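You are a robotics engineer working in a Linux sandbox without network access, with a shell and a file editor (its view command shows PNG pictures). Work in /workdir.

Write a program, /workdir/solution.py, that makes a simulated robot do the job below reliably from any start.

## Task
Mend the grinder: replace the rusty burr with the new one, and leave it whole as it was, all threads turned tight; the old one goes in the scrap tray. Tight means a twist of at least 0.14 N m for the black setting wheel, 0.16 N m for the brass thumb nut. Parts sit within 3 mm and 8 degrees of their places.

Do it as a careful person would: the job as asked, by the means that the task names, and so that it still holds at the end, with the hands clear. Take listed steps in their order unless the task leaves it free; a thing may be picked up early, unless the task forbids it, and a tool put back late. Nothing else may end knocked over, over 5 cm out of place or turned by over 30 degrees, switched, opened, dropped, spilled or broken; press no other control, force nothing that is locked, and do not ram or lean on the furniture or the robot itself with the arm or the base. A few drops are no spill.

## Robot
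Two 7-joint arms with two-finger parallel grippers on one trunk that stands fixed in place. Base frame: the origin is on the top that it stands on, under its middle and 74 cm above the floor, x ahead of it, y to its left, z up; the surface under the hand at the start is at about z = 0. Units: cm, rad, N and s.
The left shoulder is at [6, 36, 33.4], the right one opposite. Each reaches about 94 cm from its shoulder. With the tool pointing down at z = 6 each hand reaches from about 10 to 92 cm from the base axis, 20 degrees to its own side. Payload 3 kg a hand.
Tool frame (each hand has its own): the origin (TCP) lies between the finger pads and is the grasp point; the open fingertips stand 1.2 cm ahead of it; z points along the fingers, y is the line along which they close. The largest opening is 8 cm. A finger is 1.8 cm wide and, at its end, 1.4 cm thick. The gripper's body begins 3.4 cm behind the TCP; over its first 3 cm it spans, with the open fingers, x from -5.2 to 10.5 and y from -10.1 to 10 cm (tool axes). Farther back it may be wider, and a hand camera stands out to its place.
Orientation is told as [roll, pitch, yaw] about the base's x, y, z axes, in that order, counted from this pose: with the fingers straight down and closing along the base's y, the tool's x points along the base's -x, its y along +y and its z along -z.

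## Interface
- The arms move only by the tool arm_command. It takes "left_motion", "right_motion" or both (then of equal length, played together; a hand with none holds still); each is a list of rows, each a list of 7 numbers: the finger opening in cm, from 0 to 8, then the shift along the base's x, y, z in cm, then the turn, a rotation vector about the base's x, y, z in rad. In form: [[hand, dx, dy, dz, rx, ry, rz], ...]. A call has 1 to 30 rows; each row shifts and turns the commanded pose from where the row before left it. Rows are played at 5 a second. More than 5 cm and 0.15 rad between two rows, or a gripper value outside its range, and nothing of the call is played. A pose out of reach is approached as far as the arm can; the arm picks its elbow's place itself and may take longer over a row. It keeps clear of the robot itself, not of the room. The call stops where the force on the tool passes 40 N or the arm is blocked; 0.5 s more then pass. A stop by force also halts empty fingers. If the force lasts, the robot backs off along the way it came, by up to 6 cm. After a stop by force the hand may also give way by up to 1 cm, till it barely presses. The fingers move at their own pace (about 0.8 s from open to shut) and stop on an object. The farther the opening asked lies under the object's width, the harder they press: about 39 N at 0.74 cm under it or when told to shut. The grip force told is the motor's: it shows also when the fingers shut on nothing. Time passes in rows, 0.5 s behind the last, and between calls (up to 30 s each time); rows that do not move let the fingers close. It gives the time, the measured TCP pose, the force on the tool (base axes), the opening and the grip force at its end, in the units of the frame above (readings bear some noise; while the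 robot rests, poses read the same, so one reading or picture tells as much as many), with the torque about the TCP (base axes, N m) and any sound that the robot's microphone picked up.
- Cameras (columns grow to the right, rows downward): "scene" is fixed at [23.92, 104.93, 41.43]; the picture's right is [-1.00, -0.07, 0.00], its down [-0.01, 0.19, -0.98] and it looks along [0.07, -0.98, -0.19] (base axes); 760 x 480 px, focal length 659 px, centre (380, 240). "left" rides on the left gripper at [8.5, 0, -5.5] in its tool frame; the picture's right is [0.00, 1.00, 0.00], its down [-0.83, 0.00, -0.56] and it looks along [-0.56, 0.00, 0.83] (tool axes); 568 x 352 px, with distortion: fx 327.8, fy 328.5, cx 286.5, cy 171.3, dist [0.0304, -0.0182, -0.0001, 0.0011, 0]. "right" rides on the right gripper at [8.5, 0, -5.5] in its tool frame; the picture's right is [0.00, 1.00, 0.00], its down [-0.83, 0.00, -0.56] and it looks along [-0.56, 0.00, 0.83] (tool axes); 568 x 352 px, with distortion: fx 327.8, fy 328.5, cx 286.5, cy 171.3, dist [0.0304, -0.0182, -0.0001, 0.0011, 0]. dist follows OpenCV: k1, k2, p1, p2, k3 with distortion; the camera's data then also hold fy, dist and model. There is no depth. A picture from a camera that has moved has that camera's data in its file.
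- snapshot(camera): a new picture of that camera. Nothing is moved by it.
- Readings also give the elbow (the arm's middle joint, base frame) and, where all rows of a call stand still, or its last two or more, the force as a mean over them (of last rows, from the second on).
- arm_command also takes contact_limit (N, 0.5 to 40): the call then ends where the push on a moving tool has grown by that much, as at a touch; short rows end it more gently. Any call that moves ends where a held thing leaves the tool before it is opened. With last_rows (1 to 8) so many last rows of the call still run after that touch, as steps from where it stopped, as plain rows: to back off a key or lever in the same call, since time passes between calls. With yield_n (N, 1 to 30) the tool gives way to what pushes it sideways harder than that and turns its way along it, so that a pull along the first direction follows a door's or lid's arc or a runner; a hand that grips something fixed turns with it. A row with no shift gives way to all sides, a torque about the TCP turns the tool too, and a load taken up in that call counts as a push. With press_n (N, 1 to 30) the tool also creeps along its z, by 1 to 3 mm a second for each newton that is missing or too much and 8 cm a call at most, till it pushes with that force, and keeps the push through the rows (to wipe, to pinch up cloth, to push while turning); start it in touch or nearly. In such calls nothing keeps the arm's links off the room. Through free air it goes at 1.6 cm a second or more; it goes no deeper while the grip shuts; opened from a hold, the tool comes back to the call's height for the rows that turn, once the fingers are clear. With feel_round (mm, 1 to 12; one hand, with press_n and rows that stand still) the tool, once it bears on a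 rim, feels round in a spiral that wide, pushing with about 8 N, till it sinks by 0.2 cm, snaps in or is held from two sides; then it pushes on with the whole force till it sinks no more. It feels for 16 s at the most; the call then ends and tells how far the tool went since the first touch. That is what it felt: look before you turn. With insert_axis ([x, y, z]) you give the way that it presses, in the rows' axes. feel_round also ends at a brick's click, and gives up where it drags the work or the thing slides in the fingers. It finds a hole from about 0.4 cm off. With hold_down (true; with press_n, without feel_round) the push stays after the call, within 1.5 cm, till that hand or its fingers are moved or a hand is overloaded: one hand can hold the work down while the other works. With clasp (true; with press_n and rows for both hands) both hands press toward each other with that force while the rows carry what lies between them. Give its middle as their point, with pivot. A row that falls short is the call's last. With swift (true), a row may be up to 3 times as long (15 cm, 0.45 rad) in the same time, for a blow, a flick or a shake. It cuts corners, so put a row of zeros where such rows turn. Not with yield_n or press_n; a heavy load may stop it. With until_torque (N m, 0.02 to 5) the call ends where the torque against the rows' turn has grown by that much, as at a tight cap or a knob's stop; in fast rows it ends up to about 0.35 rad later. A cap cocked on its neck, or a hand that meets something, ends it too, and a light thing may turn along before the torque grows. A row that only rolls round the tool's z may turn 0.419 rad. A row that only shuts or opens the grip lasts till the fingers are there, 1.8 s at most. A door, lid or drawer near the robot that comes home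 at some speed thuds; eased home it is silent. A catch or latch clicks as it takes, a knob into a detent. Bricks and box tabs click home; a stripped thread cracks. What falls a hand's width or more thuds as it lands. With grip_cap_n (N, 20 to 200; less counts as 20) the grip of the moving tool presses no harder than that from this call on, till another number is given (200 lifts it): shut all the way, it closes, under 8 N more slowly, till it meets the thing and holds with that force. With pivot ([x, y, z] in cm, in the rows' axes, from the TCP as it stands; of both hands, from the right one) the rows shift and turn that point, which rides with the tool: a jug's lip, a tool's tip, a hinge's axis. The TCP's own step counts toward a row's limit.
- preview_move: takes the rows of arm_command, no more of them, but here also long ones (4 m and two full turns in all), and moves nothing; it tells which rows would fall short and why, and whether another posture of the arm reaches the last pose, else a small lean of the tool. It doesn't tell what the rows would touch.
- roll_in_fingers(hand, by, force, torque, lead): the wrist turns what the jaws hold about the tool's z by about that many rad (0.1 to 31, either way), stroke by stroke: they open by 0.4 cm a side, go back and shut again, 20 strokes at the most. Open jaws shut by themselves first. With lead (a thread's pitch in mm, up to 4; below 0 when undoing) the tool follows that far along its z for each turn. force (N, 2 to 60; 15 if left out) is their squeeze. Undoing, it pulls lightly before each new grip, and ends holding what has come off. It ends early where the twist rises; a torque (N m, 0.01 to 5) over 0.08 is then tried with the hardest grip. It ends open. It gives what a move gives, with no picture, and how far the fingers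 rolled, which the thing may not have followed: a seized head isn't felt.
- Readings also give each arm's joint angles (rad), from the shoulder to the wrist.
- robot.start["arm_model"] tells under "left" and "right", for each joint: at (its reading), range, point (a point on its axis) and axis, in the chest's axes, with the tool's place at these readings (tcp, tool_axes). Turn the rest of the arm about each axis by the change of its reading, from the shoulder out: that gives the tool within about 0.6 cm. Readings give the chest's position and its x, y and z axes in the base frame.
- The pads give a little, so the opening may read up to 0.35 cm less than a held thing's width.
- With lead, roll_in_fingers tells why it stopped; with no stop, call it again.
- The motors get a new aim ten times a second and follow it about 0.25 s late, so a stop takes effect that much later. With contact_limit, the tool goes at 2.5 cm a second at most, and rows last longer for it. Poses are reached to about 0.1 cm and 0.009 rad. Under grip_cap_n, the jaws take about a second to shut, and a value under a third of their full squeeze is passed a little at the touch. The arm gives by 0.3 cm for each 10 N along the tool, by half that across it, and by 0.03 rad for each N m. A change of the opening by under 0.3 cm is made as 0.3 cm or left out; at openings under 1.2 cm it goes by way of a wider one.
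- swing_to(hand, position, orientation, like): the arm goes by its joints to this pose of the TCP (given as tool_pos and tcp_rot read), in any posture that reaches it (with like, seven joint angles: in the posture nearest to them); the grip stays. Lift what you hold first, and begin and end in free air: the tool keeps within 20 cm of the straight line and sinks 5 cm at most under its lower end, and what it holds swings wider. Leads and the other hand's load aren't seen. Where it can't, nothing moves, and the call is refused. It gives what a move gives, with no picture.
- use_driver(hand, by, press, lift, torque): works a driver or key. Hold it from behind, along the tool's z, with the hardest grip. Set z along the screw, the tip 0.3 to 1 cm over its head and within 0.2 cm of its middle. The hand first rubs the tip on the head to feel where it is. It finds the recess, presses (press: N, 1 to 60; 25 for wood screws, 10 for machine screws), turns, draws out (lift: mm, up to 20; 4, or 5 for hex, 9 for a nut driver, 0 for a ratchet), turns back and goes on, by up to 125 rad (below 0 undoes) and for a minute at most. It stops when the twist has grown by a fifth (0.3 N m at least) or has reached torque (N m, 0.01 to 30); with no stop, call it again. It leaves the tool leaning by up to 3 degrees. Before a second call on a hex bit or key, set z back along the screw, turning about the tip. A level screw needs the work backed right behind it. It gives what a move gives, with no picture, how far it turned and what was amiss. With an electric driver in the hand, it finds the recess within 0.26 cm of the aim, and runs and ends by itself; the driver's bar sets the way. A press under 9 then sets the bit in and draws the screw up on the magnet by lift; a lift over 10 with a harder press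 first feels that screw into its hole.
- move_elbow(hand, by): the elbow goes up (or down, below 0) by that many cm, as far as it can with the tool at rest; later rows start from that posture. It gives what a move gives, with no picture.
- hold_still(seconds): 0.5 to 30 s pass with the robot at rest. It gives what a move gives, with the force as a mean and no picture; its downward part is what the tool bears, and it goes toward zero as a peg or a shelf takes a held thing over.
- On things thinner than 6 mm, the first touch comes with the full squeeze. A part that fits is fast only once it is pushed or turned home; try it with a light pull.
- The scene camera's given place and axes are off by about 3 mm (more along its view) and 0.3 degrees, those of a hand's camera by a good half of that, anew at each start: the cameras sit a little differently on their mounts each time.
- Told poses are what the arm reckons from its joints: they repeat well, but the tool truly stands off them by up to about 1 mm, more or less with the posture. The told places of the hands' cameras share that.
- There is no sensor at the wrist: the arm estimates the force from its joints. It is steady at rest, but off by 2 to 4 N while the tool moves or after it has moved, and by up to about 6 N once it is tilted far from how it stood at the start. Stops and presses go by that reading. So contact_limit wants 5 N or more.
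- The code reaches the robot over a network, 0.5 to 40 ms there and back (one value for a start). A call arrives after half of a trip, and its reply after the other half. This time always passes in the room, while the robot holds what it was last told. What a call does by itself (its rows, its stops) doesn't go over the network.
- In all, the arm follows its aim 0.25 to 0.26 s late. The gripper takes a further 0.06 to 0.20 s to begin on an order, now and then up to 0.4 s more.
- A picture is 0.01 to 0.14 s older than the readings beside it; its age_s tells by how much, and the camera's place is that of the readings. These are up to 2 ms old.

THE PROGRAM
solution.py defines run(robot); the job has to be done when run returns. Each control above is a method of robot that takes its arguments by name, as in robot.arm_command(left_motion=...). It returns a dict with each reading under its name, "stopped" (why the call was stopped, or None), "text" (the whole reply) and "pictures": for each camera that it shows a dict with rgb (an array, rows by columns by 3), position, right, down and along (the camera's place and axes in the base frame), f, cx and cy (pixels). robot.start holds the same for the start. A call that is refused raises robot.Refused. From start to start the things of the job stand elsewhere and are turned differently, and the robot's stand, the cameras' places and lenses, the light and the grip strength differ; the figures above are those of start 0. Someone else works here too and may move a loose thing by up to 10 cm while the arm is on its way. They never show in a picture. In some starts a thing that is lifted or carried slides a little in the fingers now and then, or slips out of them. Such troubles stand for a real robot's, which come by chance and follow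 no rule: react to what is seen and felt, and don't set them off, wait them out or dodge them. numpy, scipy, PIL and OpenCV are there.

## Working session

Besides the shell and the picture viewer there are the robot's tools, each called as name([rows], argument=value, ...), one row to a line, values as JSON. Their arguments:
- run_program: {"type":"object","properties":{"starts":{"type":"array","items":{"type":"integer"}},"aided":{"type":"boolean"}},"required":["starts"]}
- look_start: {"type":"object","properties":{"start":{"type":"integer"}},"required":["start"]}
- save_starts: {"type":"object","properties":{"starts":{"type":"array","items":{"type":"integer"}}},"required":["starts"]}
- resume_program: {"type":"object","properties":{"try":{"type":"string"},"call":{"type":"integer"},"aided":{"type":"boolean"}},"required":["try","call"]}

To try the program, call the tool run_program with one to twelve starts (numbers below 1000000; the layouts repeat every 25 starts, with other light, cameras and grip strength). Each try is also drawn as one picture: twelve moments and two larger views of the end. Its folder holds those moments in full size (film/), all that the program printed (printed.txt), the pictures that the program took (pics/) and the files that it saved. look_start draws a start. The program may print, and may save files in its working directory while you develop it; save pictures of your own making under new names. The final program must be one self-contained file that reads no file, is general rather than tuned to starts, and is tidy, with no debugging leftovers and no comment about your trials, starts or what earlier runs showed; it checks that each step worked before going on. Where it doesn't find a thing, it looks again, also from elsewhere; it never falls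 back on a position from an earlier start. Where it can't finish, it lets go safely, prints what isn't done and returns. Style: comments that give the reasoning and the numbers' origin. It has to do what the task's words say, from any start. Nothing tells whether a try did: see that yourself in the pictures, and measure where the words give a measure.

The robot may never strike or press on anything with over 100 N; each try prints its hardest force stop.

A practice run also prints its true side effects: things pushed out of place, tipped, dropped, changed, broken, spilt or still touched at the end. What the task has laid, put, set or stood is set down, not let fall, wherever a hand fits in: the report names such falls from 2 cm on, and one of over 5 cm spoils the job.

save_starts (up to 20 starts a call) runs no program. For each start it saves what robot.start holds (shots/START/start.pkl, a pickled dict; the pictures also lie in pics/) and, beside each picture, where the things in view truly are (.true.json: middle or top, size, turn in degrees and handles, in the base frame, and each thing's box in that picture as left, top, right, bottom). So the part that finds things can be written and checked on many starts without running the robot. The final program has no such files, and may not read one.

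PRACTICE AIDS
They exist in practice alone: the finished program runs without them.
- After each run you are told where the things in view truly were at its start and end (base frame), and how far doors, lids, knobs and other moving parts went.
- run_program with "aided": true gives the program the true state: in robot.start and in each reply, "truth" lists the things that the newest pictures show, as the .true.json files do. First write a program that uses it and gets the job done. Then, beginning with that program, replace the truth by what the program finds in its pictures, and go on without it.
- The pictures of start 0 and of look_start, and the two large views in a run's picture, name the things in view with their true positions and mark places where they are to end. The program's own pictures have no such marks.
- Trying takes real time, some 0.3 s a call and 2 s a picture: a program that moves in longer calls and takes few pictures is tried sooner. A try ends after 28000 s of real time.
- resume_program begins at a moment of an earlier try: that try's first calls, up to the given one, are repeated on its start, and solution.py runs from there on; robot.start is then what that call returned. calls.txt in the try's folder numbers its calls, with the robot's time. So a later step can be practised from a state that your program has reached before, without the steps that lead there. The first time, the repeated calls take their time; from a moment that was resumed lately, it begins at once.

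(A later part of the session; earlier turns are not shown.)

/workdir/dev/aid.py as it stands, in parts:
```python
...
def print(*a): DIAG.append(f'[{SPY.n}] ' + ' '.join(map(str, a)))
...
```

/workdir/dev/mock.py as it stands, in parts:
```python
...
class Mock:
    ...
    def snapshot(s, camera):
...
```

```bash
cd /workdir; cat dev/src/d_arm.py
```

```text
# ------------------------------------------------------------------------------------------------
# Arms
# ------------------------------------------------------------------------------------------------

TOOL_DOWN = np.diag([-1.0, 1.0, -1.0])  # the tool's axes at roll = pitch = yaw = 0
ROW_TURN = 0.14  # a row may turn 0.15 rad ...
ROW_ROLL = 0.418  # ... or 0.419 rad if it only rolls about the tool's z
CALL_ROWS = 30
HIGH = 46.0  # the hands start at up to this height, so the room is free there
LEANS = (-0.7, 1.15)  # the hand leans no farther, to keep the wrist off the table


@dataclass
class Pose:
    """A pose of the tool.  Its fingers always close along a level line.

    yaw is the heading of the side that faces away from the camera; it counts on past a half
    turn, as the wrist does.  lean tips the gripper's body toward that side and so lifts the camera.
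    """
    tcp: np.ndarray
    yaw: float
    lean: float = 0.0

    @property
    def turn(self):
        return turn_about(UP, self.yaw) @ turn_about([0, 1, 0], self.lean) @ TOOL_DOWN

    def near(self, other):
        return np.linalg.norm(self.tcp - other.tcp) + abs(self.yaw - other.yaw) + abs(self.lean - other.lean) < 0.01

    def shifted(self, shift):
        return Pose(self.tcp + shift, self.yaw, self.lean)

    def at_height(self, z):
        return self.shifted((z - self.tcp[2]) * UP)


class Arm:
    """One arm: its readings, what it can reach, and its moves."""

    def __init__(self, robot, side):
        self.robot, self.side = robot, side
        self.outward = 1.0 if side == 'left' else -1.0
        self.reply = robot.start
        self.load = None  # the part in the fingers
        self.span = 0.0  # the width at which they last shut
        self.mishaps = []  # the poses at which the present step has failed
        self.mount = np.zeros(6)  # shift and turn by which the camera sits off its told place
        self.cast = None  # the camera's colour cast
        self.opening = min(self.reading('width'), 8.0)
        model = robot.start['arm_model'][side]
        shoulder, elbow, wrist = np.array(model['point'])[[0, 3, 4]]
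        tool_z = self.turn[:, 2]
        self.shoulder = shoulder + robot.start['chest position']
        self.upper_arm = np.linalg.norm(elbow - shoulder)
        self.forearm = np.linalg.norm(wrist - elbow)
        self.hand_length = (model['tcp'] - wrist) @ tool_z
        self.wrist_offset = np.linalg.norm(np.cross(model['tcp'] - wrist, tool_z))
        self.roll_middle = np.mean(model['range'][6])
        self.roll_span = np.ptp(model['range'][6]) / 2
        self.resume()

    def reading(self, name):
        return self.reply[f'{self.side}_{name}']

    @property
    def tcp(self):
        return np.array(self.reading('tool_pos'))

    @property
    def turn(self):
        return Rotation.from_euler('xyz', self.reading('tcp_rot')).as_matrix() @ TOOL_DOWN

    def resume(self):
        """Count on from the measured pose, as the robot does after a stop."""
        self.aim = self.tcp, self.turn
        x, y, z = self.turn.T
        yaw = np.arctan2(-y[0], y[1])
        self.pose = self.make_pose(self.tcp, yaw, np.arctan2(x[2], -z[2]))

    def bearing(self, point):
        return np.arctan2(point[1] - self.shoulder[1], point[0] - self.shoulder[0])

    def middle_yaw(self, point):
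        """The yaw that has joint 7 in the middle of its range."""
        return self.bearing(point) + self.outward * self.roll_middle

    def make_pose(self, tcp, yaw, lean=0.0):
        """The pose with its yaw counted the way round that the wrist can get there."""
        middle = self.middle_yaw(tcp)
        return Pose(np.array(tcp, float), middle + wrap(yaw - middle), lean)

    def posture(self, pose):
        """Roughly: elbow, wrist and flange with the elbow up, and the least slack of the joints (rad).

        The wrist's centre lies beside the tool's axis, toward the forearm, and the forearm's
        slope follows from the wrist's centre; a few rounds settle both.  Joint 6 bends 0.58 rad
        past straight, so the wrist keeps its side till the forearm is about that much steeper.
        """
        x, _, z = pose.turn.T
        flange = pose.tcp - self.hand_length * z
        along = heading(self.bearing(flange))
        for _ in range(4):
            beside = unit(along - (along @ z) * z)
            wrist = flange - self.wrist_offset * beside
            span = np.linalg.norm(wrist - self.shoulder)
            corner = (span ** 2 + self.forearm ** 2 - self.upper_arm ** 2) / (2 * span * self.forearm)
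            slope = np.arcsin((wrist[2] - self.shoulder[2]) / span) - np.arccos(np.clip(corner, -1, 1))
            out = heading(self.bearing(wrist))
            along = np.cos(slope + 0.3) * out + np.sin(slope + 0.3) * UP
        elbow = wrist - self.forearm * (np.cos(slope) * out + np.sin(slope) * UP)
        # Joint 7 follows the yaw, and makes up for joint 5 where the wrist bends to the side.
        # Short of range for either, the arm would swing its elbow out and down, onto the table.
        roll = self.outward * (pose.yaw - self.middle_yaw(flange))
        aside = wrap(-self.outward * np.arctan2(np.cross(beside, -x) @ z, -beside @ x) - self.roll_middle - roll)
        slack = min(self.roll_span - max(abs(roll), abs(roll + aside)), 2.3 - abs(aside),
                    np.arccos(np.clip(along @ z, -1, 1)) - 0.1,  # joint 6's stop
                    (span - 21) / 10,  # the elbow's stop, at about 20 cm from the shoulder
                    (self.upper_arm + self.forearm - 0.7 - span) / 6)  # stretched out
        return np.array([elbow, wrist, flange]), slack

    def line(self, goal, step):
        """Poses on the straight way from the last asked pose to the goal."""
        start = self.pose
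        swing = np.hypot(goal.yaw - start.yaw, goal.lean - start.lean)
        count = int(max(np.linalg.norm(goal.tcp - start.tcp) / step, swing / ROW_TURN)) + 1
        return [Pose(start.tcp + k * (goal.tcp - start.tcp), start.yaw + k * (goal.yaw - start.yaw),
                     start.lean + k * (goal.lean - start.lean))
                for k in np.arange(1, count + 1) / count]

    def polar(self, pose):
        """A pose as reach and bearing from the shoulder, height, yaw and lean."""
        return np.array([apart(pose.tcp, self.shoulder), self.bearing(pose.tcp), pose.tcp[2], pose.yaw, pose.lean])

    def from_polar(self, reach, bearing, z, yaw, lean=0.0):
        return Pose(self.shoulder * [1, 1, 0] + reach * heading(bearing) + z * UP, yaw, lean)

    def arc(self, start, goal, step=4.0):
        """Poses on a curve round the shoulder; unlike a line it never cuts in toward the arm."""
        a, b = self.polar(start), self.polar(goal)
        length = np.linalg.norm((b - a)[:3] * [1, max(a[0], b[0]), 1])
        count = int(max(length / step, np.linalg.norm((b - a)[3:]) / ROW_TURN)) + 1
        return [self.from_polar(*values) for values in np.linspace(a, b, count + 1)[1:]]

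    def rows(self, poses):
        """Rows through the poses, rounded as the robot rounds them, and the aim they end at."""
        (tcp, turn), rows = self.aim, []
        for pose in poses:
            shift = np.round(pose.tcp - tcp, 2)
            swing = np.round(Rotation.from_matrix(pose.turn @ turn.T).as_rotvec(), 3)
            tcp, turn = tcp + shift, turn_about(swing, 1) @ turn
            rows.append([self.opening, *shift, *swing])
        return rows, (tcp, turn)

    def can_play(self, poses):
        """Ask the robot whether it could follow the poses; it knows its own body best."""
        poses = poses[::-(len(poses) // CALL_ROWS + 1)][::-1]
        reply = self.robot.preview_move(**{f'{self.side}_motion': np.array(self.rows(poses)[0]).tolist()})
        return f'{self.side} hand would fall short' not in reply

    def command(self, rows, **options):
        """Play rows; True if they ran to their end.  Raises Lost if the load has gone."""
        self.reply = self.robot.arm_command(**{f'{self.side}_motion': np.array(rows, float).tolist()}, **options)
        stopped = self.reply['stopped']
        if stopped or 'press_n' in options:
            self.resume()
        if self.load and self.reading('width') < self.span / 2:
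            lost, self.load = self.load, None
            lost.follow(self)
            raise Lost(f'the {lost.name} slipped out of the fingers', lost)
        return not stopped

    def play(self, poses, **options):
        for first in range(0, len(poses), CALL_ROWS):
            batch = poses[first:first + CALL_ROWS]
            rows, self.aim = self.rows(batch)
            self.pose = batch[-1]
            if not self.command(rows, **options):
                return False
        return True

    def move(self, goal, step=3.0, **options):
        return self.play(self.line(goal, step), **options)

    def shift(self, by, step=3.0, **options):
        return self.move(self.pose.shifted(by), step, **options)

    def settle(self, goal):
        """Go to a pose close by, and trim off the millimetre by which the arm may miss it."""
        self.move(goal, 1.0)
        for _ in range(2):
            miss = goal.tcp - self.tcp
            if np.linalg.norm(miss[:2]) < 0.025 and abs(miss[2]) < 0.06:
                break
            self.shift(miss)

    def stretch_out(self, bearing, z):
        """Reach out level, with the shoulder facing the hand and the upper arm leaning toward it."""
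        tcp = self.from_polar(60, bearing, z, bearing).tcp
        self.reply = self.robot.swing_to(hand=self.side, position=tcp.tolist(), orientation=[0, 0, float(bearing)],
                                         like=[float(-self.outward * bearing), 0.1, 0, 1.6, 0, 1.3, 0])
        self.resume()

    def raise_elbow(self):
        """The arm lets its elbow drift outward, or swings it there at a tight spot; posture() has it up."""
        if np.linalg.norm(self.posture(self.pose)[0][0] - self.reading('elbow')) > 9:
            self.reply = self.robot.move_elbow(hand=self.side, by=30)

    def look(self):
        return View(self.robot.snapshot(camera=self.side)['pictures'][self.side], self)

    def open(self, opening):
        self.load, self.opening = None, opening
        self.command([[opening] + [0] * 6])

    def release(self):
        self.open(min(self.reading('width') + 1.0, 8.0))

    def grip(self, part, squeeze=40.0):
        """Shut the fingers on a part with at most that force."""
        self.opening = 0.0
        self.command([[0] * 7], grip_cap_n=squeeze)
        self.span = self.reading('width')
        # The pads give by 0.35 cm at most; a fallen part may be caught anywhere, but is nowhere under 1.2 cm.
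        if self.span < 0.8 or (abs(self.span - part.width) > 0.35 and not part.tumbled):
            raise Lost(f'the fingers did not shut on the {part.name}', part)

    def roll(self, yaw, rise=0.0):
        """Roll the upright tool about its own axis to a yaw, in the longest rows allowed."""
        count = int(abs(yaw - self.pose.yaw) / ROW_ROLL) + 1
        turns = np.diff(np.round(np.linspace(0, yaw - self.pose.yaw, count + 1), 3))
        rises = np.diff(np.round(np.linspace(0, rise, count + 1), 2))
        self.aim = self.aim[0] + rises.sum() * UP, turn_about(UP, turns.sum()) @ self.aim[1]
        self.pose = Pose(self.pose.tcp + rises.sum() * UP, self.pose.yaw + turns.sum())
        return self.command([[self.opening, 0, 0, dz, 0, 0, a] for dz, a in zip(rises, turns)])

    def feel_down(self, reach, force):
        """Press the load down and feel round in a spiral (reach in mm) till it finds its hole."""
        self.command([[0] * 7] * 2, press_n=force, feel_round=reach, insert_axis=[0, 0, -1])


def hand_boxes(opening):
    """The gripper as boxes in the tool's axes: rows of (lower corner, upper corner)."""
    gap = opening / 2
    boxes = [[(-2.1, -10.2, -5.0), (2.1, 10.2, -3.4)],  # the palm's narrow front
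             [(-3.2, -10.4, -10.5), (3.2, 10.4, -4.8)],  # its body
             [(-5.2, -3.0, -10.0), (-3.0, 3.0, -4.3)],  # the box on its back
             [(7.0, -2.5, -9.0), (10.6, 2.5, -3.6)],  # the camera
             [(3.0, -2.5, -11.5), (9.5, 2.5, -6.5)]]  # the camera's bracket
    for side in (-1, 1):
        for thick, z0, z1 in ((1.4, -1.0, 1.2), (2.7, -3.4, -1.0)):  # a finger's end and its root
            y0, y1 = sorted([side * gap, side * (gap + thick)])
            boxes.append([(-0.95, y0, z0), (0.95, y1, z1)])
    return np.array(boxes)


def hand_corners(opening):
    return np.array([corner for box in hand_boxes(opening) for corner in itertools.product(*box.T)])


def hand_depth(ups):
    """How far the gripper reaches under the TCP, with a millimetre to spare, given the way up in its axes."""
    return 0.1 - (hand_corners(0.0) @ ups.T).min(0)


def landing_leans(part):
    """Leans at which to set a held part down, and how far from upright each leaves it.

    The first raises it most, the second just enough to tip it the same way, and the third is the
    easiest for the arm.  The camera on one side and the box on the other limit the lean near the
    table; a fallen part is let go of from up to 1.2 cm if that is what it takes.
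    """
    leans = np.append(np.linspace(*LEANS, 60), np.clip(part.upright_lean(), *LEANS))
    ups = np.column_stack([np.sin(leans), 0 * leans, -np.cos(leans)])
    falls = np.maximum(hand_depth(ups) - part.depth(ups), 0)
    tilts = np.arccos(np.clip(ups @ part.in_hand[1][:, 2], -1, 1))
    heights = part.depth(ups) + ups @ (part.in_hand[0] + part.in_hand[1] @ part.shape.cloud.mean(0))  # of its middle
    costs = (np.maximum(tilts - 0.3, 0) + 0.2 * tilts + 0.08 * falls + 0.02 * heights + 0.01 * np.abs(leans),
             np.abs(leans - 0.2) + 10 * part.resting_tilt(tilts + 0.05), np.abs(leans - 0.2))
    best = [np.argmin(np.where(falls < 1.2, cost, np.inf)) for cost in costs]
    return leans[best], tilts[best]


def trunk_balls(working, idle):
    """The robot's post, the arms' bases and the idle upper arm as balls: rows of (x, y, z, radius)."""
    balls = [(0, 0, 3, 5.2), (1.5, 0, 9, 5), (-6, 0, 10, 5)]
    balls += [(-0.23 * (z - 10), 0, z, 3.2) for z in range(14, 80, 4)]
    for arm, height in ((working, 30), (idle, 70)):
        x, y, _ = arm.shoulder
        balls += [(x, y, z, 6) for z in range(15, height, 5)] + [(x - 9, y, 2, 9)]
        # The foot, with the margin that the robot keeps from it: 11 cm round up to 15 cm high.
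        balls += [(*point, 3.5) for z in (2, 7, 11.5) for point in circle(7.5, z, count=14) + [x, y, 0]]
        side = heading(arm.bearing(arm.tcp) + np.pi / 2)
        balls += [(*(arm.shoulder + k * side), 6.2) for k in (-7.5, -4, 0, 4, 7.5)]
    return np.array(balls, float)


class Room:
    """How much room one arm has at a pose, among balls that stand for all else."""

    PLENTY = 4.0
    THICKNESS = np.array([[5.5], [6.0], [6.0], [5.0], [4.5], [4.0], [6.0]])  # the radii of the links

    def __init__(self, arm, balls, opening, load=None):
        self.corners = hand_corners(opening)
        self.bodies = [(np.zeros(3), np.eye(3), hand_boxes(opening))]  # place and axes on the tool, and boxes in those axes
        if load:
            self.bodies.append((*load.in_hand, np.array([[corners.min(0), corners.max(0)] for corners in load.shape.corners])))
        self.arm, self.balls = arm, balls

    def clearance(self, pose):
        """The least gap to anything, in cm; below zero if the pose is out of reach."""
        (elbow, wrist, flange), slack = self.arm.posture(pose)
        turn = pose.turn
        if slack < 0.1 or pose.tcp[2] + (self.corners @ turn[2]).min() < -0.05:
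            return 10 * min(slack - 0.1, 0.0) - 0.1
        centres, radii = self.balls[:, :3], self.balls[:, 3]
        gaps = [self.PLENTY]
        near = np.linalg.norm(centres - pose.tcp, axis=1) - radii < 21
        for place, axes, boxes in self.bodies if near.any() else ():
            local = (((centres[near] - pose.tcp) @ turn - place) @ axes)[:, None]
            outside = np.maximum(np.maximum(boxes[:, 0] - local, local - boxes[:, 1]), 0)
            gaps.append((np.sqrt((outside ** 2).sum(2).min(1)) - radii[near]).min())
        # The forearm reaches round the wrist on the trunk's side, 13 cm out; when the elbow drifts,
        # that bulge swings back by up to 0.4 rad.
        z = turn[:, 2]
        bulge = wrist + 8.5 * self.arm.outward * unit(np.cross(z, flange - wrist))
        swung = flange + turn_about(z, 0.4 * self.arm.outward) @ (bulge - flange)
        # The elbow's housing reaches 11 cm to each side, and it drifts outward and down by some 6 cm.
        aside = self.arm.outward * heading(self.arm.bearing(wrist) + TURN / 4)
        ends = np.array([(pose.tcp - 15 * z, flange - 4 * z), (flange, wrist), (wrist, elbow),
                         (wrist, bulge), (bulge, swung), (bulge, (wrist + elbow) / 2),
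                         (elbow - 5 * aside, elbow + 10 * aside - 3 * UP)])
        runs, offsets = ends[:, 1] - ends[:, 0], centres - ends[:, :1]
        along = (offsets @ runs[..., None])[..., 0]
        shares = np.clip(along / (runs ** 2).sum(1)[:, None], 0, 1)
        squares = (offsets ** 2).sum(2) - 2 * shares * along + shares ** 2 * (runs ** 2).sum(1)[:, None]
        return min(*gaps, (np.sqrt(np.abs(squares)) - radii - self.THICKNESS).min())

    def merit(self, pose):
        """Rates a pose to work at, coming from above: room counts first, then slack in the joints."""
        gap = self.clearance(pose)
        for rise in (4, 8):
            if gap > 0.2:
                gap = min(gap, self.clearance(pose.shifted(rise * UP)))
        if gap <= 0.2:
            return -np.inf
        return 2 * np.sqrt(gap) + 3 * min(self.arm.posture(pose)[1], 0.6)


class Route:
    """The clear ways of a hand from where it is to a goal, each as a list of corners."""

    def __init__(self, arm, room, goal):
        self.arm, self.room, self.start, self.goal = arm, room, arm.pose, goal
        self.tightest = min(room.clearance(self.start) - 0.05, 0.2)

    def clear(self, a, b):
        """A way keeps 0.9 cm from things, and 0.2 cm over its ends; it may leave a start that is tighter."""
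        for pose in self.arm.arc(a, b, 2.0)[::-1]:
            over = min(apart(pose.tcp, self.start.tcp) + 5 * abs(pose.yaw - self.start.yaw),
                       apart(pose.tcp, self.goal.tcp) + 5 * abs(pose.yaw - self.goal.yaw)) < 1.0
            leaving = np.linalg.norm(pose.tcp - self.start.tcp) < 5.0 and self.tightest < 0.2
            if self.room.clearance(pose) < (self.tightest if leaving else 0.2 if over else 0.9):
                return False
        return True

    def plain(self):
        """Ways up, across and down, short ones first.

        Across is either straight round the shoulder, with the hand turning early, evenly or late,
        or by a detour that swings nearer to the shoulder or farther from it.
        """
        arm, start, goal, ways = self.arm, self.start, self.goal, []
        low, high = sorted([start.tcp[2], goal.tcp[2]])
        bearing, sweep = arm.bearing(start.tcp), arm.bearing(goal.tcp) - arm.bearing(start.tcp)
        detours = [[], [Pose(goal.tcp, start.yaw + sweep, start.lean)], [Pose(start.tcp, goal.yaw - sweep, goal.lean)]]
        end = bearing + sweep  # only a folded arm with an upright hand gets past the robot's post
        detours.append([arm.from_polar(22, angle, 0, yaw, lean) for angle, yaw, lean in
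                        ((bearing, start.yaw, start.lean), (bearing, bearing, 0), (end, end, 0), (end, goal.yaw, goal.lean))])
        for reach, roll in itertools.product((32, 40, 48), np.linspace(start.yaw, goal.yaw - sweep, 3)):
            detours.append([arm.from_polar(reach, bearing + k * sweep, 0, roll + k * sweep) for k in (0.2, 0.8)])
            detours.append([arm.from_polar(reach, (bearing + sweep / 2) / 2, 0, roll + sweep / 2)])
        for z in (*np.arange(high, max(high, HIGH) + 0.1, 3.0), *np.arange(high - 3, max(low, 20), -3.0)):
            for detour in detours:
                corners = [pose.at_height(z) for pose in (start, *detour, goal)]
                length = sum(apart(a.tcp, b.tcp) for a, b in zip(corners, corners[1:]))
                ways.append((length + 2 * abs(z - high) + 5 * len(detour), [start, *corners, goal]))
        for _, corners in sorted(ways, key=lambda way: way[0]):
            if all(self.clear(a, b) for a, b in list(zip(corners, corners[1:]))[::-1]):
                yield corners

    def winding(self):
        """Ways through a net of free poses, strewn round both ends and between them, for tight places."""
        ends = np.array([self.arm.polar(self.start), self.arm.polar(self.goal)])
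        scale = np.array([1, 45, 1, 10, 15])  # about how far the hand moves for each
        dice = np.random.default_rng(0)
        shares = dice.uniform(-0.5, 1.5, (900, 1)).clip(0, 1)
        strewn = ends[0] + shares * (ends[1] - ends[0]) + dice.normal(0, 1, (900, 5)) * dice.uniform(1, 14, (900, 1)) / scale
        strewn[:, 2] += dice.uniform(0, 1, 900) ** 3 * (HIGH - strewn[:, 2])
        free = (node for node in strewn if node[2] > 6 and self.room.clearance(self.arm.from_polar(*node)) > 1.5)
        nodes = np.array([*ends, *itertools.islice(free, 250)])
        poses = [self.arm.from_polar(*node) for node in nodes]
        costs = 3 + np.linalg.norm((nodes[:, None] - nodes) * scale, axis=2) ** 1.2
        checked = set()
        for _ in range(300):  # take the shortest way, and strike out its first hop that is not clear
            before = dijkstra(costs, indices=1, return_predecessors=True)[1]
            if before[0] < 0:
                return
            way = [0]
            while way[-1] != 1:
                way.append(before[way[-1]])
            for a, b in zip(way, way[1:]):
                if (a, b) not in checked and not self.clear(poses[a], poses[b]):
                    break
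                checked.add((a, b))
            else:
                yield [poses[index] for index in way]
                a, b = way[len(way) // 2 - 1], way[len(way) // 2]
            costs[a, b] = costs[b, a] = np.inf
```

```bash
cd /workdir; cat dev/src/a_head.py dev/src/b_shapes.py; cat dev/probe.py; cat dev/pics.py; cat dev/mkres2.py | head -60
```

```text
"""Mend the spice grinder: change its rusty burr for the new one.

From the top down the shaft carries a thumb nut, the crank, the setting wheel, the hopper and
the burr.  They are taken off in that order and stood on the table, the rusty burr goes into
the scrap tray, and the stack is built up again on the new burr and screwed tight.

Lengths are in cm, angles in rad, forces in N and twists in N m, all in the base frame.
"""
import itertools
from dataclasses import dataclass, replace

import cv2
import numpy as np
from scipy import ndimage
from scipy.linalg import block_diag
from scipy.sparse.csgraph import dijkstra
from scipy.spatial import ConvexHull
from scipy.spatial.transform import Rotation

UP = np.array([0.0, 0.0, 1.0])
TURN = 2 * np.pi


class Stuck(Exception):
    """The job cannot go on."""


class Lost(Exception):
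    """A step has failed and is to be tried afresh, after a search for the thing, if one is named."""

    def __init__(self, message, thing=None):
        super().__init__(message)
        self.thing = thing


class NoWay(Lost):
    """An arm cannot get to where it was meant to go."""


def turn_about(axis, angle):
    return Rotation.from_rotvec(np.asarray(axis, float) * angle).as_matrix()


def heading(angle):
    return np.array([np.cos(angle), np.sin(angle), 0.0])


def wrap(angle, period=TURN):
    return (angle + period / 2) % period - period / 2


def unit(vector):
    return vector / max(np.linalg.norm(vector), 1e-9)


def apart(a, b):
    """Distance between two points as seen from above."""
    return float(np.hypot(a[0] - b[0], a[1] - b[1]))


# ------------------------------------------------------------------------------------------------
# The things: their measured shapes and how each is handled
# ------------------------------------------------------------------------------------------------

def circle(radius, z, x=0.0, count=32):
    angles = np.arange(count) * TURN / count
    return np.column_stack([x + radius * np.cos(angles), radius * np.sin(angles), np.full(count, float(z))])


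def oblong(x0, x1, half, z, cut=0.0):
    """The corners of a level rectangle, cut off by so much."""
    side = [(x0, half - cut), (x0 + cut, half), (x1 - cut, half), (x1, half - cut)]
    return np.array([(x, y, z) for x, y in side] + [(x, -y, z) for x, y in side[::-1]], float)


def square(half, z, cut=0.0):
    return oblong(-half, half, half, z, cut)


def lathe(*profile, x=0.0):
    """A round piece, from (radius, height) pairs."""
    return [circle(radius, z, x) for radius, z in profile]


def slab(half, z0, z1, bevel=0.0):
    """A square piece with bevelled edges."""
    return [square(half - bevel, z0), square(half, z0 + bevel, bevel),
            square(half, z1 - bevel, bevel), square(half - bevel, z1)]


def along_loop(loop, spacing, measure=None):
    """Evenly spaced points on a closed line, and the way the line runs at each.

    The spacing is taken along measure, another drawing of the same line, if that is given.
    """
    measure = loop if measure is None else measure
    lengths = np.linalg.norm(np.roll(measure, -1, 0) - measure, axis=1)
    ends = np.cumsum(lengths)
    count = int(np.clip(ends[-1] / spacing, 8, 300))
    marks = (np.arange(count) + 0.5) * ends[-1] / count
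    side = np.searchsorted(ends, marks)
    runs = (np.roll(loop, -1, 0) - loop)[side]
    return loop[side] + runs * (1 - (ends[side] - marks) / lengths[side])[:, None], runs


class Shape:
    """A thing's form in its own axes, with the origin under its middle and z along its axis.

    pieces: convex pieces, each a list of level loops; their outlines show as edges in a picture.
    rims:   further loops that show as edges.
    marks:  (colour, weight, points): what colour a picture has, or lacks, where the points fall.
    """

    def __init__(self, pieces, rims=(), marks=()):
        self.pieces, self.rims, self.marks = list(pieces), list(rims), list(marks)
        self.colour = marks[0][0] if marks else None
        self.corners = [np.vstack(piece) for piece in pieces]
        self.faces = [np.unique(ConvexHull(corners).equations.round(3), axis=0) for corners in self.corners]
        layers = [layer for piece in pieces for low, high in zip(piece, piece[1:])
                  for layer in np.linspace(low, high, int(abs(high[0, 2] - low[0, 2]) / 1.5) + 2)]
        points = np.vstack([along_loop(layer, 0.7)[0] for layer in layers])
        self.cloud = points[np.unique(np.round(points / 0.5), axis=0, return_index=True)[1]]
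        self.extremes = np.vstack(self.corners)

    def carrying(self, other, height):
        """This shape with another one on its axis."""
        lift = height * UP
        return Shape(self.pieces + [[loop + lift for loop in piece] for piece in other.pieces],
                     self.rims + [rim + lift for rim in other.rims],
                     self.marks + [(colour, weight / 2, points + lift) for colour, weight, points in other.marks if colour == 'brass'])


def dots(radius, z, x=0.0):
    return circle(radius, z, x, 10)


def frame(half, z):
    return along_loop(square(half, z), half / 2)[0]


SHAFT_TOP = 16.6
BODY = Shape([slab(5.93, 0, 1.3, 0.15), slab(4.88, 1.3, 6.72), slab(5.47, 6.72, 7.04, 0.15),
              lathe((0.38, 7.1), (0.38, 14.3), (0.21, 16.5))], [circle(2.57, 7.84)],
             marks=[('grey', 1.0, frame(4.7, 7.1)), ('grey', -0.7, frame(6.8, 7.1)), ('wood', 0.3, dots(11.5, 0))])
TRAY = Shape([[square(5.25, 0, 0.73), square(5.45, 2.05, 0.73)]],
             marks=[('blue', 1.0, frame(4.5, 1.5)), ('blue', -0.7, frame(6.5, 1.5))])
BOARD = Shape([slab(4.97, 0, 0.85)], [square(4.52, 0.85)],
              marks=[('grey', 1.0, frame(4.2, 0.6)), ('grey', -0.7, frame(6.0, 0.6)), ('wood', 0.3, frame(6.0, 0.6))])
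NUT = Shape([lathe((1.15, 0), (1.23, 0.2), (1.23, 1.17), (1.14, 1.37), (0.91, 1.62), (0.25, 1.72))],
            [circle(1.15, 0), circle(0.35, 0)],
            marks=[('brass', 1.0, dots(0.7, 0.9)), ('brass', -0.6, dots(2.3, 0.9))])
WHEEL = Shape([lathe((1.53, 0), (1.53, 1.24))], [circle(1.53, 1.24), circle(0.42, 1.24), circle(0.42, 0)],
              marks=[('dark', 1.0, dots(1.0, 0.7)), ('dark', -0.6, dots(2.6, 0.7))])
BURR_PIECES = [lathe((1.67, 0), (1.68, 1.25), (1.36, 1.9), (0.95, 2.57))]
# Bright steel mirrors what it stands on, so a burr's outline is faint and its hole counts threefold.
BURR_RIMS = [circle(0.95, 2.57)] + 3 * [circle(0.45, 2.57), circle(0.45, 0)]
BURR = Shape(BURR_PIECES, BURR_RIMS, marks=[('grey', 1.0, dots(0.7, 2.6))])
RUSTY = Shape(BURR_PIECES, BURR_RIMS, marks=[('rust', 1.0, dots(1.0, 1.3)), ('rust', -0.6, dots(3.0, 1.3))])
HOPPER = Shape([lathe((2.38, 0), (2.34, 3.3)), lathe((2.34, 3.3), (2.82, 4.7), (2.86, 5.8))],
               [circle(2.86, 5.8), circle(2.66, 5.8), circle(1.0, 5.8), circle(0.43, 5.8),
                circle(2.38, 0), circle(1.9, 0), oblong(1.0, 2.6, 0.4, 5.8), oblong(-2.6, -1.0, 0.4, 5.8)],
               marks=[('brass', 1.0, np.vstack([dots(2.3, 5.3), dots(1.5, 2.5)])), ('brass', -0.6, dots(5.0, 3.0))])
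CRANK = Shape([lathe((1.08, 0), (1.08, 1.3)), [oblong(0.8, 7.9, 0.64, 0.37), oblong(0.8, 7.9, 0.64, 0.97)],
               lathe((0.6, 0.97), (1.12, 2.25), (1.16, 3.48), (0.85, 3.85), x=7.08)],
              [circle(1.08, 1.3), square(0.3, 1.3), circle(1.08, 0)],
              marks=[('grey', 1.0, np.vstack([dots(0.6, 1.0), np.linspace((1.5, 0, 0.9), (5.5, 0, 0.9), 10)])),
                     ('grey', -0.6, oblong(-2.5, 6, 2.3, 0.6, 2.0))])


@dataclass(eq=False)
class Thing:
    name: str
    shape: Shape
    place: np.ndarray = None
    turn: np.ndarray = None

    @property
    def yaw(self):
        return float(np.arctan2(self.turn[1, 0], self.turn[0, 0]))

    @property
    def tilt(self):
        return float(np.arccos(np.clip(self.turn[2, 2], -1, 1)))

    @property
    def round(self):
        return False

    def stand(self, place, yaw=0.0):
        self.place, self.turn = np.array(place, float), turn_about(UP, yaw)

    def world(self, points):
        return self.place + points @ self.turn.T


@dataclass(eq=False)
class Part(Thing):
    seat: float = 0.0  # the height of its foot on the grinder
    grip: float = 0.0  # the TCP's height over its foot: the fingertips stay just off what it stands on
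    width: float = 0.0  # between the shut fingers
    opening: float = 0.0  # of the fingers on their way round it
    lean: float = 0.0  # of the hand that takes it off the shaft or puts it on
    holds: tuple = ()  # its yaws as seen from the hand, if it is not round
    rests: tuple = ()  # the turns in which it can lie on the table, upright first
    handles: tuple = ()  # points in round pieces, by which it is gripped when it has fallen over
    pitch: float = 0.0  # of its thread
    entry: float = 0.0  # how far over its seat the thread begins
    tight: float = 0.0  # the twist that the task asks for
    squeeze: float = 40.0  # while it is screwed on
    mounted: bool = True
    rise: float = 0.0  # how far over its seat it now sits
    in_hand: tuple = None
    tumbled: bool = False  # whether it was gripped as it lay, rather than upright about its axis

    @property
    def fallen(self):
        return self.tilt > 0.25

    @property
    def round(self):
        """Whether it looks the same at any yaw."""
        return not self.holds and abs(self.turn[2, 2]) > 0.95

    def lay(self, point, spot, turn):
        """Rest the part in that turn on the level of a spot, with a point of it over the spot."""
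        self.place, self.turn = spot - np.append(turn[:2] @ point, (self.shape.extremes @ turn[2]).min()), turn

    def turn_over(self):
        self.place, self.turn = self.world(self.shape.extremes[:, 2].max() * UP), self.turn * [1, -1, -1]

    def resting_tilt(self, tilt):
        """Upright, on its side or upside down: how it ends at the worst if let go of at a tilt."""
        edge = np.arctan2(self.width / 2, self.shape.cloud[:, 2].mean())  # where its middle is over its rim
        return np.digitize(tilt + 0.17, [edge, np.pi - edge]) * TURN / 4

    def come_to_rest(self, spot):
        tilt = self.resting_tilt(self.tilt) * self.tumbled
        self.turn = turn_about(unit(np.cross(self.turn[:, 2], UP)), self.tilt - tilt) @ self.turn
        self.lay(np.zeros(3), spot, self.turn if tilt else turn_about(UP, self.yaw) @ self.rests[0])

    def hold(self, tool):
        """Note where the part sits in the axes of a tool that grips it as it stands."""
        self.in_hand = (self.place - tool.tcp) @ tool.turn, tool.turn.T @ self.turn
        self.tumbled = self.fallen or apart(tool.tcp, self.place) > 0.6

    def follow(self, tool):
        self.place, self.turn = tool.tcp + tool.turn @ self.in_hand[0], tool.turn @ self.in_hand[1]

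    def depth(self, ups):
        """How far the held part reaches under the TCP, given the way up in the tool's axes."""
        return -((self.in_hand[0] + self.shape.extremes @ self.in_hand[1].T) @ ups.T).min(0)

    def upright_lean(self):
        """The lean of the hand at which the held part stands upright."""
        x, _, z = self.in_hand[1][:, 2]
        return float(np.arctan2(x, -z))


def make_parts():
    tipped = lambda *degrees: tuple(turn_about([0, 1, 0], np.radians(angle)) for angle in degrees)
    on_axis = lambda *heights: tuple(z * UP for z in heights)
    behind = np.radians([0, 8, -8, 15, -15])
    burr = dict(seat=7.7, width=3.3, opening=5.0, lean=np.radians(44), rests=tipped(0, 90, 120, 180), handles=on_axis(0.8))
    return (Part('thumb nut', NUT, seat=15.6, grip=1.3, width=2.42, opening=4.4, rests=tipped(0, 90, 180),
                 handles=on_axis(0.75), pitch=0.08, entry=0.5, tight=0.16),
            Part('crank', CRANK, seat=14.3, grip=1.35, width=2.05, opening=4.0, holds=(*behind, *(np.pi + behind[::-1])),
                 rests=tipped(2, -161) + tuple(turn_about([1, 0, 0], angle) for angle in np.radians([76, -76, 90, -90])),
                 handles=(np.array([7.08, 0, 2.8]),)),
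            Part('setting wheel', WHEEL, seat=13.0, grip=1.45, width=3.08, opening=5.0, rests=tipped(0, 90),
                 handles=on_axis(0.62, 0.2, 1.04), pitch=0.125, entry=0.52, tight=0.14, squeeze=30.0),
            Part('hopper', HOPPER, seat=7.1, grip=6.5, width=5.7, opening=7.7, holds=tuple(np.arange(36) * TURN / 36),
                 rests=tipped(0, 83, 180), handles=on_axis(5.2, 1.2)),
            Part('rusty burr', RUSTY, grip=1.75, **burr),
            Part('new burr', BURR, grip=1.9, mounted=False, **burr))




def run(robot):
    r = robot.start
    print({k: v for k, v in r.items() if k.startswith('left') or k == 'stopped'}, [t for t in r.get('truth', []) if 'hopper' in t['name']])
"""python3 dev/pics.py run [first call]: the pictures of a clean run as file number:call, time, TCP, yaw and lean"""
import sys; sys.path.insert(0,'/workdir/dev')
from data import *
np.set_printoptions(precision=1,suppress=True)
run='/workdir/runs/'+sys.argv[1]; D=load_clean(run); C=[l.split() for l in open(run+'/calls.txt')]
snaps=[c for c in C if c[-1]=='snapshot']
for c,d in zip(snaps,D):
    x,y,z=d['arm']['turn'].T
    if int(c[0])>=int((sys.argv+[0])[2]): print(f"{d['n']}:{c[0]} {float(c[1]):.0f}s {d['side'][0]} {d['arm']['tcp']} y{np.arctan2(-y[0],y[1]):.2f} l{np.arctan2(x[2],-z[2]):.2f}")
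"""python3 dev/mkres2.py RUN... -> dev/res_blob.py: the survey's results of clean runs, for experiments that resume them"""
import sys,zlib,base64,json; sys.path.insert(0,'/workdir/dev')
from vt import *
from data import load_clean
blobs=[]
for name in sys.argv[1:]:
    run='/workdir/runs/'+name; k=int(run.split('start')[1]); st=pickle.load(open(f'/workdir/shots/{k%25}/start.pkl','rb'))
    class R: start=st
    j=S.Job(R); D=load_clean(run); arms={h:FakeArm(h) for h in ('left','right')}
    n=[i for i,d in enumerate(D) if d['arm']['tcp'][2]<30][0]; V=views(D[:n+5],arms); j.read_survey(V[:n]); m=D[n]['side']
    for size in (1.0,0.3): q=S.fit(j.grinder,V[n:n+5],S.slack_of(size,size/5),learn_mount=True)
    j.restack(); print(name,n,m,q,j.grinder.place,np.degrees(j.grinder.yaw))
    blobs.append(dict(table={k:np.asarray(v).tolist() for k,v in j.table.__dict__.items() if k!='views'},belief={t.name:(t.place.tolist(),t.turn.tolist()) for t in (j.grinder,j.tray,j.board,*j.parts)},
       mount={h:a.mount.tolist() for h,a in arms.items()},cast={h:a.cast.tolist() for h,a in arms.items()},mechanic=m))
open('/workdir/dev/res_blob.py','w').write('''

import json, zlib, base64
BLOBS = json.loads(zlib.decompress(base64.b64decode(%r)))
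class Blob(Job):
    def restore(self):
        B = min(BLOBS, key=lambda B: apart(B['belief']['grinder'][0], self.robot.start[B['mechanic'] + '_tool_pos']))
        self.table = Table.__new__(Table); self.table.__dict__.update({k: np.array(v) for k, v in B['table'].items()})
        for t in (self.grinder, self.tray, self.board, *self.parts): t.place, t.turn = map(np.array, B['belief'][t.name])
        for a in self.arms: a.mount[:] = B['mount'][a.side]; a.cast = np.array(B['cast'][a.side])
        self.working = self.mechanic = self.arms[B['mechanic'] == 'right']
        self.rusty.mounted, self.new.mounted = False, True; self.rusty.stand(self.tray.place + 0.4 * UP); self.restack()
''' % base64.b64encode(zlib.compress(json.dumps(blobs).encode())).decode())
```

```bash
cd /workdir; cat dev/build.sh; cat > dev/probe2.py <<'EOF'


def run(robot):
    r = robot.start
    print({k: v for k, v in r.items() if k.startswith('right') or k == 'stopped'})
    for cam in ('right', 'scene'):
        s = robot.snapshot(camera=cam)
        print(cam, [(t['name'], t.get('middle') or t.get('top') or t) for t in s.get('truth', []) if 'tray' in t['name'] or 'rusty' in t['name']])
EOF
dev/build.sh probe2.py; tail -12 solution.py
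```

```text
#!/bin/bash
# usage: build.sh [extra files]  -> /workdir/solution.py
cd /workdir/dev
cat src/[a-z]*_*.py "$@" > ../solution.py && python3 -m py_compile ../solution.py && wc -l ../solution.py
1948 ../solution.py
            job.let_go()
            print(f'Stopped: {trouble}.  Not done: ' + '; '.join(name for name, _ in steps[done:]) + '.')
            return
    print('The grinder is mended.')


def run(robot):
    r = robot.start
    print({k: v for k, v in r.items() if k.startswith('right') or k == 'stopped'})
    for cam in ('right', 'scene'):
        s = robot.snapshot(camera=cam)
        print(cam, [(t['name'], t.get('middle') or t.get('top') or t) for t in s.get('truth', []) if 'tray' in t['name'] or 'rusty' in t['name']])
```

resume_program(try="052_start158", call=243, aided=true)

```text
start 158: the program ran to its end; ended at 361 s after 2 calls; force stops 0; side effects: sg scrap was pushed out of place; sg worn is still touched; sg scrap is still touched; picture: runs/053_start158/film.png
truly, at the start (base frame, cm): grinder body middle [21.8, -12.5, 8.3], turned -96.0 degrees; new burr middle [12.2, 6.3, 1.9], turned -78.0 degrees; brass hopper middle [21.8, -12.5, 10.0], turned -96.0 degrees; crank middle [21.4, -16.1, 16.3], turned -96.0 degrees; black setting wheel middle [21.8, -12.5, 13.7], turned -96.0 degrees; brass thumb nut middle [21.8, -12.5, 16.4], turned -96.0 degrees; scrap top [52.8, -33.7, 0.4], turned -43.0 degrees; coffee maker brew button middle [59.0, 20.1, 37.2], slid to -0.0 (shut 0.0, open 0.3); coffee maker lid middle [54.3, 29.1, 39.9], turned to -0.0 degrees (shut 0.0, open 85.0); spice grinder leaflet middle [47.4, 0.8, 13.3], turned -48.0 degrees; coffee maker water tank middle [66.3, 17.1, 27.7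], turned -135.0 degrees; capsule coffee maker middle [59.4, 24.0, 28.5], turned -135.0 degrees; scrap tray middle [52.8, -33.7, 1.1], turned -43.0 degrees
truly, at the end (base frame, cm): grinder body middle [21.8, -12.5, 8.3], turned -96.0 degrees; new burr middle [12.2, 6.3, 1.9], turned -78.0 degrees; brass hopper middle [24.0, -1.1, 2.9], turned -130.0 degrees; crank middle [25.7, -25.2, 1.9], turned 150.0 degrees; black setting wheel middle [38.0, -25.1, 0.6], turned 95.0 degrees; brass thumb nut middle [37.0, -18.1, 0.9], turned 38.0 degrees; rusty burr middle [50.1, -27.0, 4.2], turned -75.0 degrees; scrap top [54.2, -33.6, 3.3], turned -35.0 degrees; scrap tray middle [54.2, -33.7, 4.0], turned -35.0 degrees; spice grinder leaflet middle [47.4, 0.8, 13.3], turned -48.0 degrees
truly, parts that move: coffee maker brew button slides from 0 (shut) to 3 (open) mm: -0 at the start, -0 to -0 on the way, -0 at the end; coffee maker lid turns from 0 (shut) to 85 (open) degrees: -0 at the start, -0 to -0 on the way, -0 at the end
{'stopped': None, 'right_tool_pos': [49.76, -27.7, 5.05], 'right_tcp_rot': [0.005, -0.389, 0.969], 'right_ft_force': [1.1, -1.0, -2.4], 'right_moment': [0.14, 0.29, -0.31], 'right_width': 3.64, 'right_grasp_force': 32.0, 'right_joint angles': [-0.223, 0.38, 0.48, 2.506, 1.438, 0.099, -2.19], 'right_elbow': [24.91, -36.39, 59.98], "right joints allow a turn about the tool's z of": [4.189, -3.665]}
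right [('rusty burr', {'name': 'rusty burr', 'centre': [50.0, -27.1, 4.2], 'size': [3.3, 3.3, 2.6], 'yaw': -75.0, 'tilt': 180, 'foot_top_z': [2.9, 5.5]}), ('scrap tray', {'name': 'scrap tray', 'centre': [54.2, -33.7, 4.0], 'size': [11.0, 11.0, 2.2], 'yaw': -35.0, 'tilt': 0, 'foot_top_z': [2.9, 5.1]})]
scene [('rusty burr', {'name': 'rusty burr', 'centre': [50.1, -27.0, 4.2], 'size': [3.3, 3.3, 2.6], 'yaw': -75.0, 'tilt': 180, 'foot_top_z': [2.9, 5.5]}), ('scrap tray', {'name': 'scrap tray', 'centre': [54.2, -33.7, 4.0], 'size': [11.0, 11.0, 2.2], 'yaw': -35.0, 'tilt': 0, 'foot_top_z': [2.9, 5.1]})]
```

```bash
cd /workdir; cp /tmp/clean_052.py solution.py; ls runs/053_start158/pics; python3 dev/pics.py 052_start158 195 | head -20; ls runs/052_start158/pics | sed -n 1,200p | tail -50 | tr '\n' ' '; cat dev/t_tight.py
```

```text
281_right.json
281_right.png
282_scene.json
282_scene.png
238:205 305s r [ 21.8 -12.5  20.8] y-0.37 l0.76
241:208 311s r [ 21.5 -12.8   9.4] y-0.37 l0.76
255:221 328s r [ 52.5 -27.5  28.7] y1.05 l0.59
259:225 334s r [ 53.3 -30.4   9.7] y-0.78 l0.59
264:229 338s r [ 48.9 -27.9  10.5] y0.26 l-0.00
271:236 349s r [ 49.5 -27.4   8.2] y0.97 l-0.39
294:257 405s r [ 42.8 -54.   28.7] y0.26 l0.58
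298:261 409s r [ 37.3 -54.    9.7] y0.26 l0.59
303:265 411s r [ 32.  -55.4  10.4] y0.26 l-0.01
311:273 421s r [ 34.1 -54.9   7.9] y1.32 l-0.50
336:297 459s r [ 45.8 -48.   28.7] y-0.26 l0.59
342:302 465s r [ 44.9 -45.    9.7] y0.53 l0.59
346:306 468s r [ 40.1 -47.8  10.4] y0.52 l-0.00
351:311 474s r [ 45.4 -49.   28.7] y-0.52 l0.59
356:316 480s r [ 47.8 -40.    9.7] y-0.26 l0.59
360:320 482s r [ 42.4 -38.6  10.4] y-0.26 l-0.00
367:326 488s r [ 44.2 -38.7   7.7] y0.82 l0.00
370:329 492s r [ 44.4 -38.8   1.7] y0.82 l0.00
381:340 501s r [ 52.  -33.8   7.1] y1.59 l0.01
390:349 513s r [ 41.9 -47.    7.7] y1.57 l0.00
381_right.json 381_right.png 390_right.json 390_right.png 398_right.json 398_right.png 401_right.json 401_right.png 404_right.json 404_right.png 408_right.json 408_right.png 412_right.json 412_right.png 415_right.json 415_right.png 419_right.json 419_right.png 422_right.json 422_right.png 425_right.json 425_right.png 428_right.json 428_right.png 434_right.json 434_right.png 437_right.json 437_right.png 456_left.json 456_left.png 459_left.json 459_left.png 463_left.json 463_left.png 467_left.json 467_left.png 470_left.json 470_left.png 473_left.json 473_left.png 477_left.json 477_left.png 481_left.json 481_left.png 484_left.json 484_left.png 488_left.json 488_left.png 497_left.json 497_left.png import sys; sys.path.insert(0,'/workdir/dev')
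from vt import *
from data import load_clean
def job_of(name):
    run='/workdir/runs/'+name; k=int(run.split('start')[1]); st=pickle.load(open(f'/workdir/shots/{k%25}/start.pkl','rb'))
    class R: start=st
    j=S.Job(R); D=load_clean(run); n=[i for i,d in enumerate(D) if d['arm']['tcp'][2]<30][0]; j.read_survey(views(D[:n]))
    j.mechanic=j.working=j.arms[D[n]['side']=='right']; o=j.other(j.mechanic)
    return j
def face(j,arm,p):
    """set the readings as they are when arm works at p and the other rests"""
    o=j.other(arm); away=o.outward*np.clip(np.pi+o.outward*o.bearing(j.grinder.place),1.6,2.4)
    r=dict(arm.reply); r[o.side+'_tool_pos']=o.from_polar(60,away,48,away).tcp.tolist(); r[arm.side+'_tool_pos']=(p+25*S.UP).tolist(); arm.reply=o.reply=r
if __name__=='__main__':
    j=job_of('045_start137'); print(j.grinder.place,np.degrees(j.grinder.yaw),j.board.place)
    j.nut.mounted=False; j.nut.stand([17.8,21,0]); j.new.mounted=False
    for stack in ([j.rusty,j.hopper,j.wheel,j.crank],[]):
        for p in (j.rusty,j.hopper,j.wheel,j.crank):
            p.mounted=p in stack
            if not p.mounted: p.stand([40,-40,0])
        j.restack()
        for arm in j.arms:
            face(j,arm,j.nut.place); g=j.rate_grasps(arm,j.nut,False); print(len(stack),arm.side,len(g),[(round(m,1),round(q.yaw,1),round(q.lean,1)) for m,q in sorted(g,key=lambda x:-x[0])[:4]])
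            for opening in (4.4,3.2):
                room=j.room(arm,opening,j.nut); out=[]
                for yaw in np.arange(72)*S.TURN/72:
                    for lean in np.linspace(-.7,1.15,13):
                        t=S.Pose(S.UP,yaw,lean).turn; pose=arm.make_pose(j.nut.place+max(1.3,S.hand_depth(t[2]))*S.UP,yaw,lean)
                        if pose.tcp[2]<2.2: out.append((room.clearance(pose),room.merit(pose),round(np.degrees(yaw)),lean,pose.tcp[2]))
                print('   ',opening,[tuple(np.round(o,2).tolist()) for o in sorted(out,reverse=True)[:5]])
```

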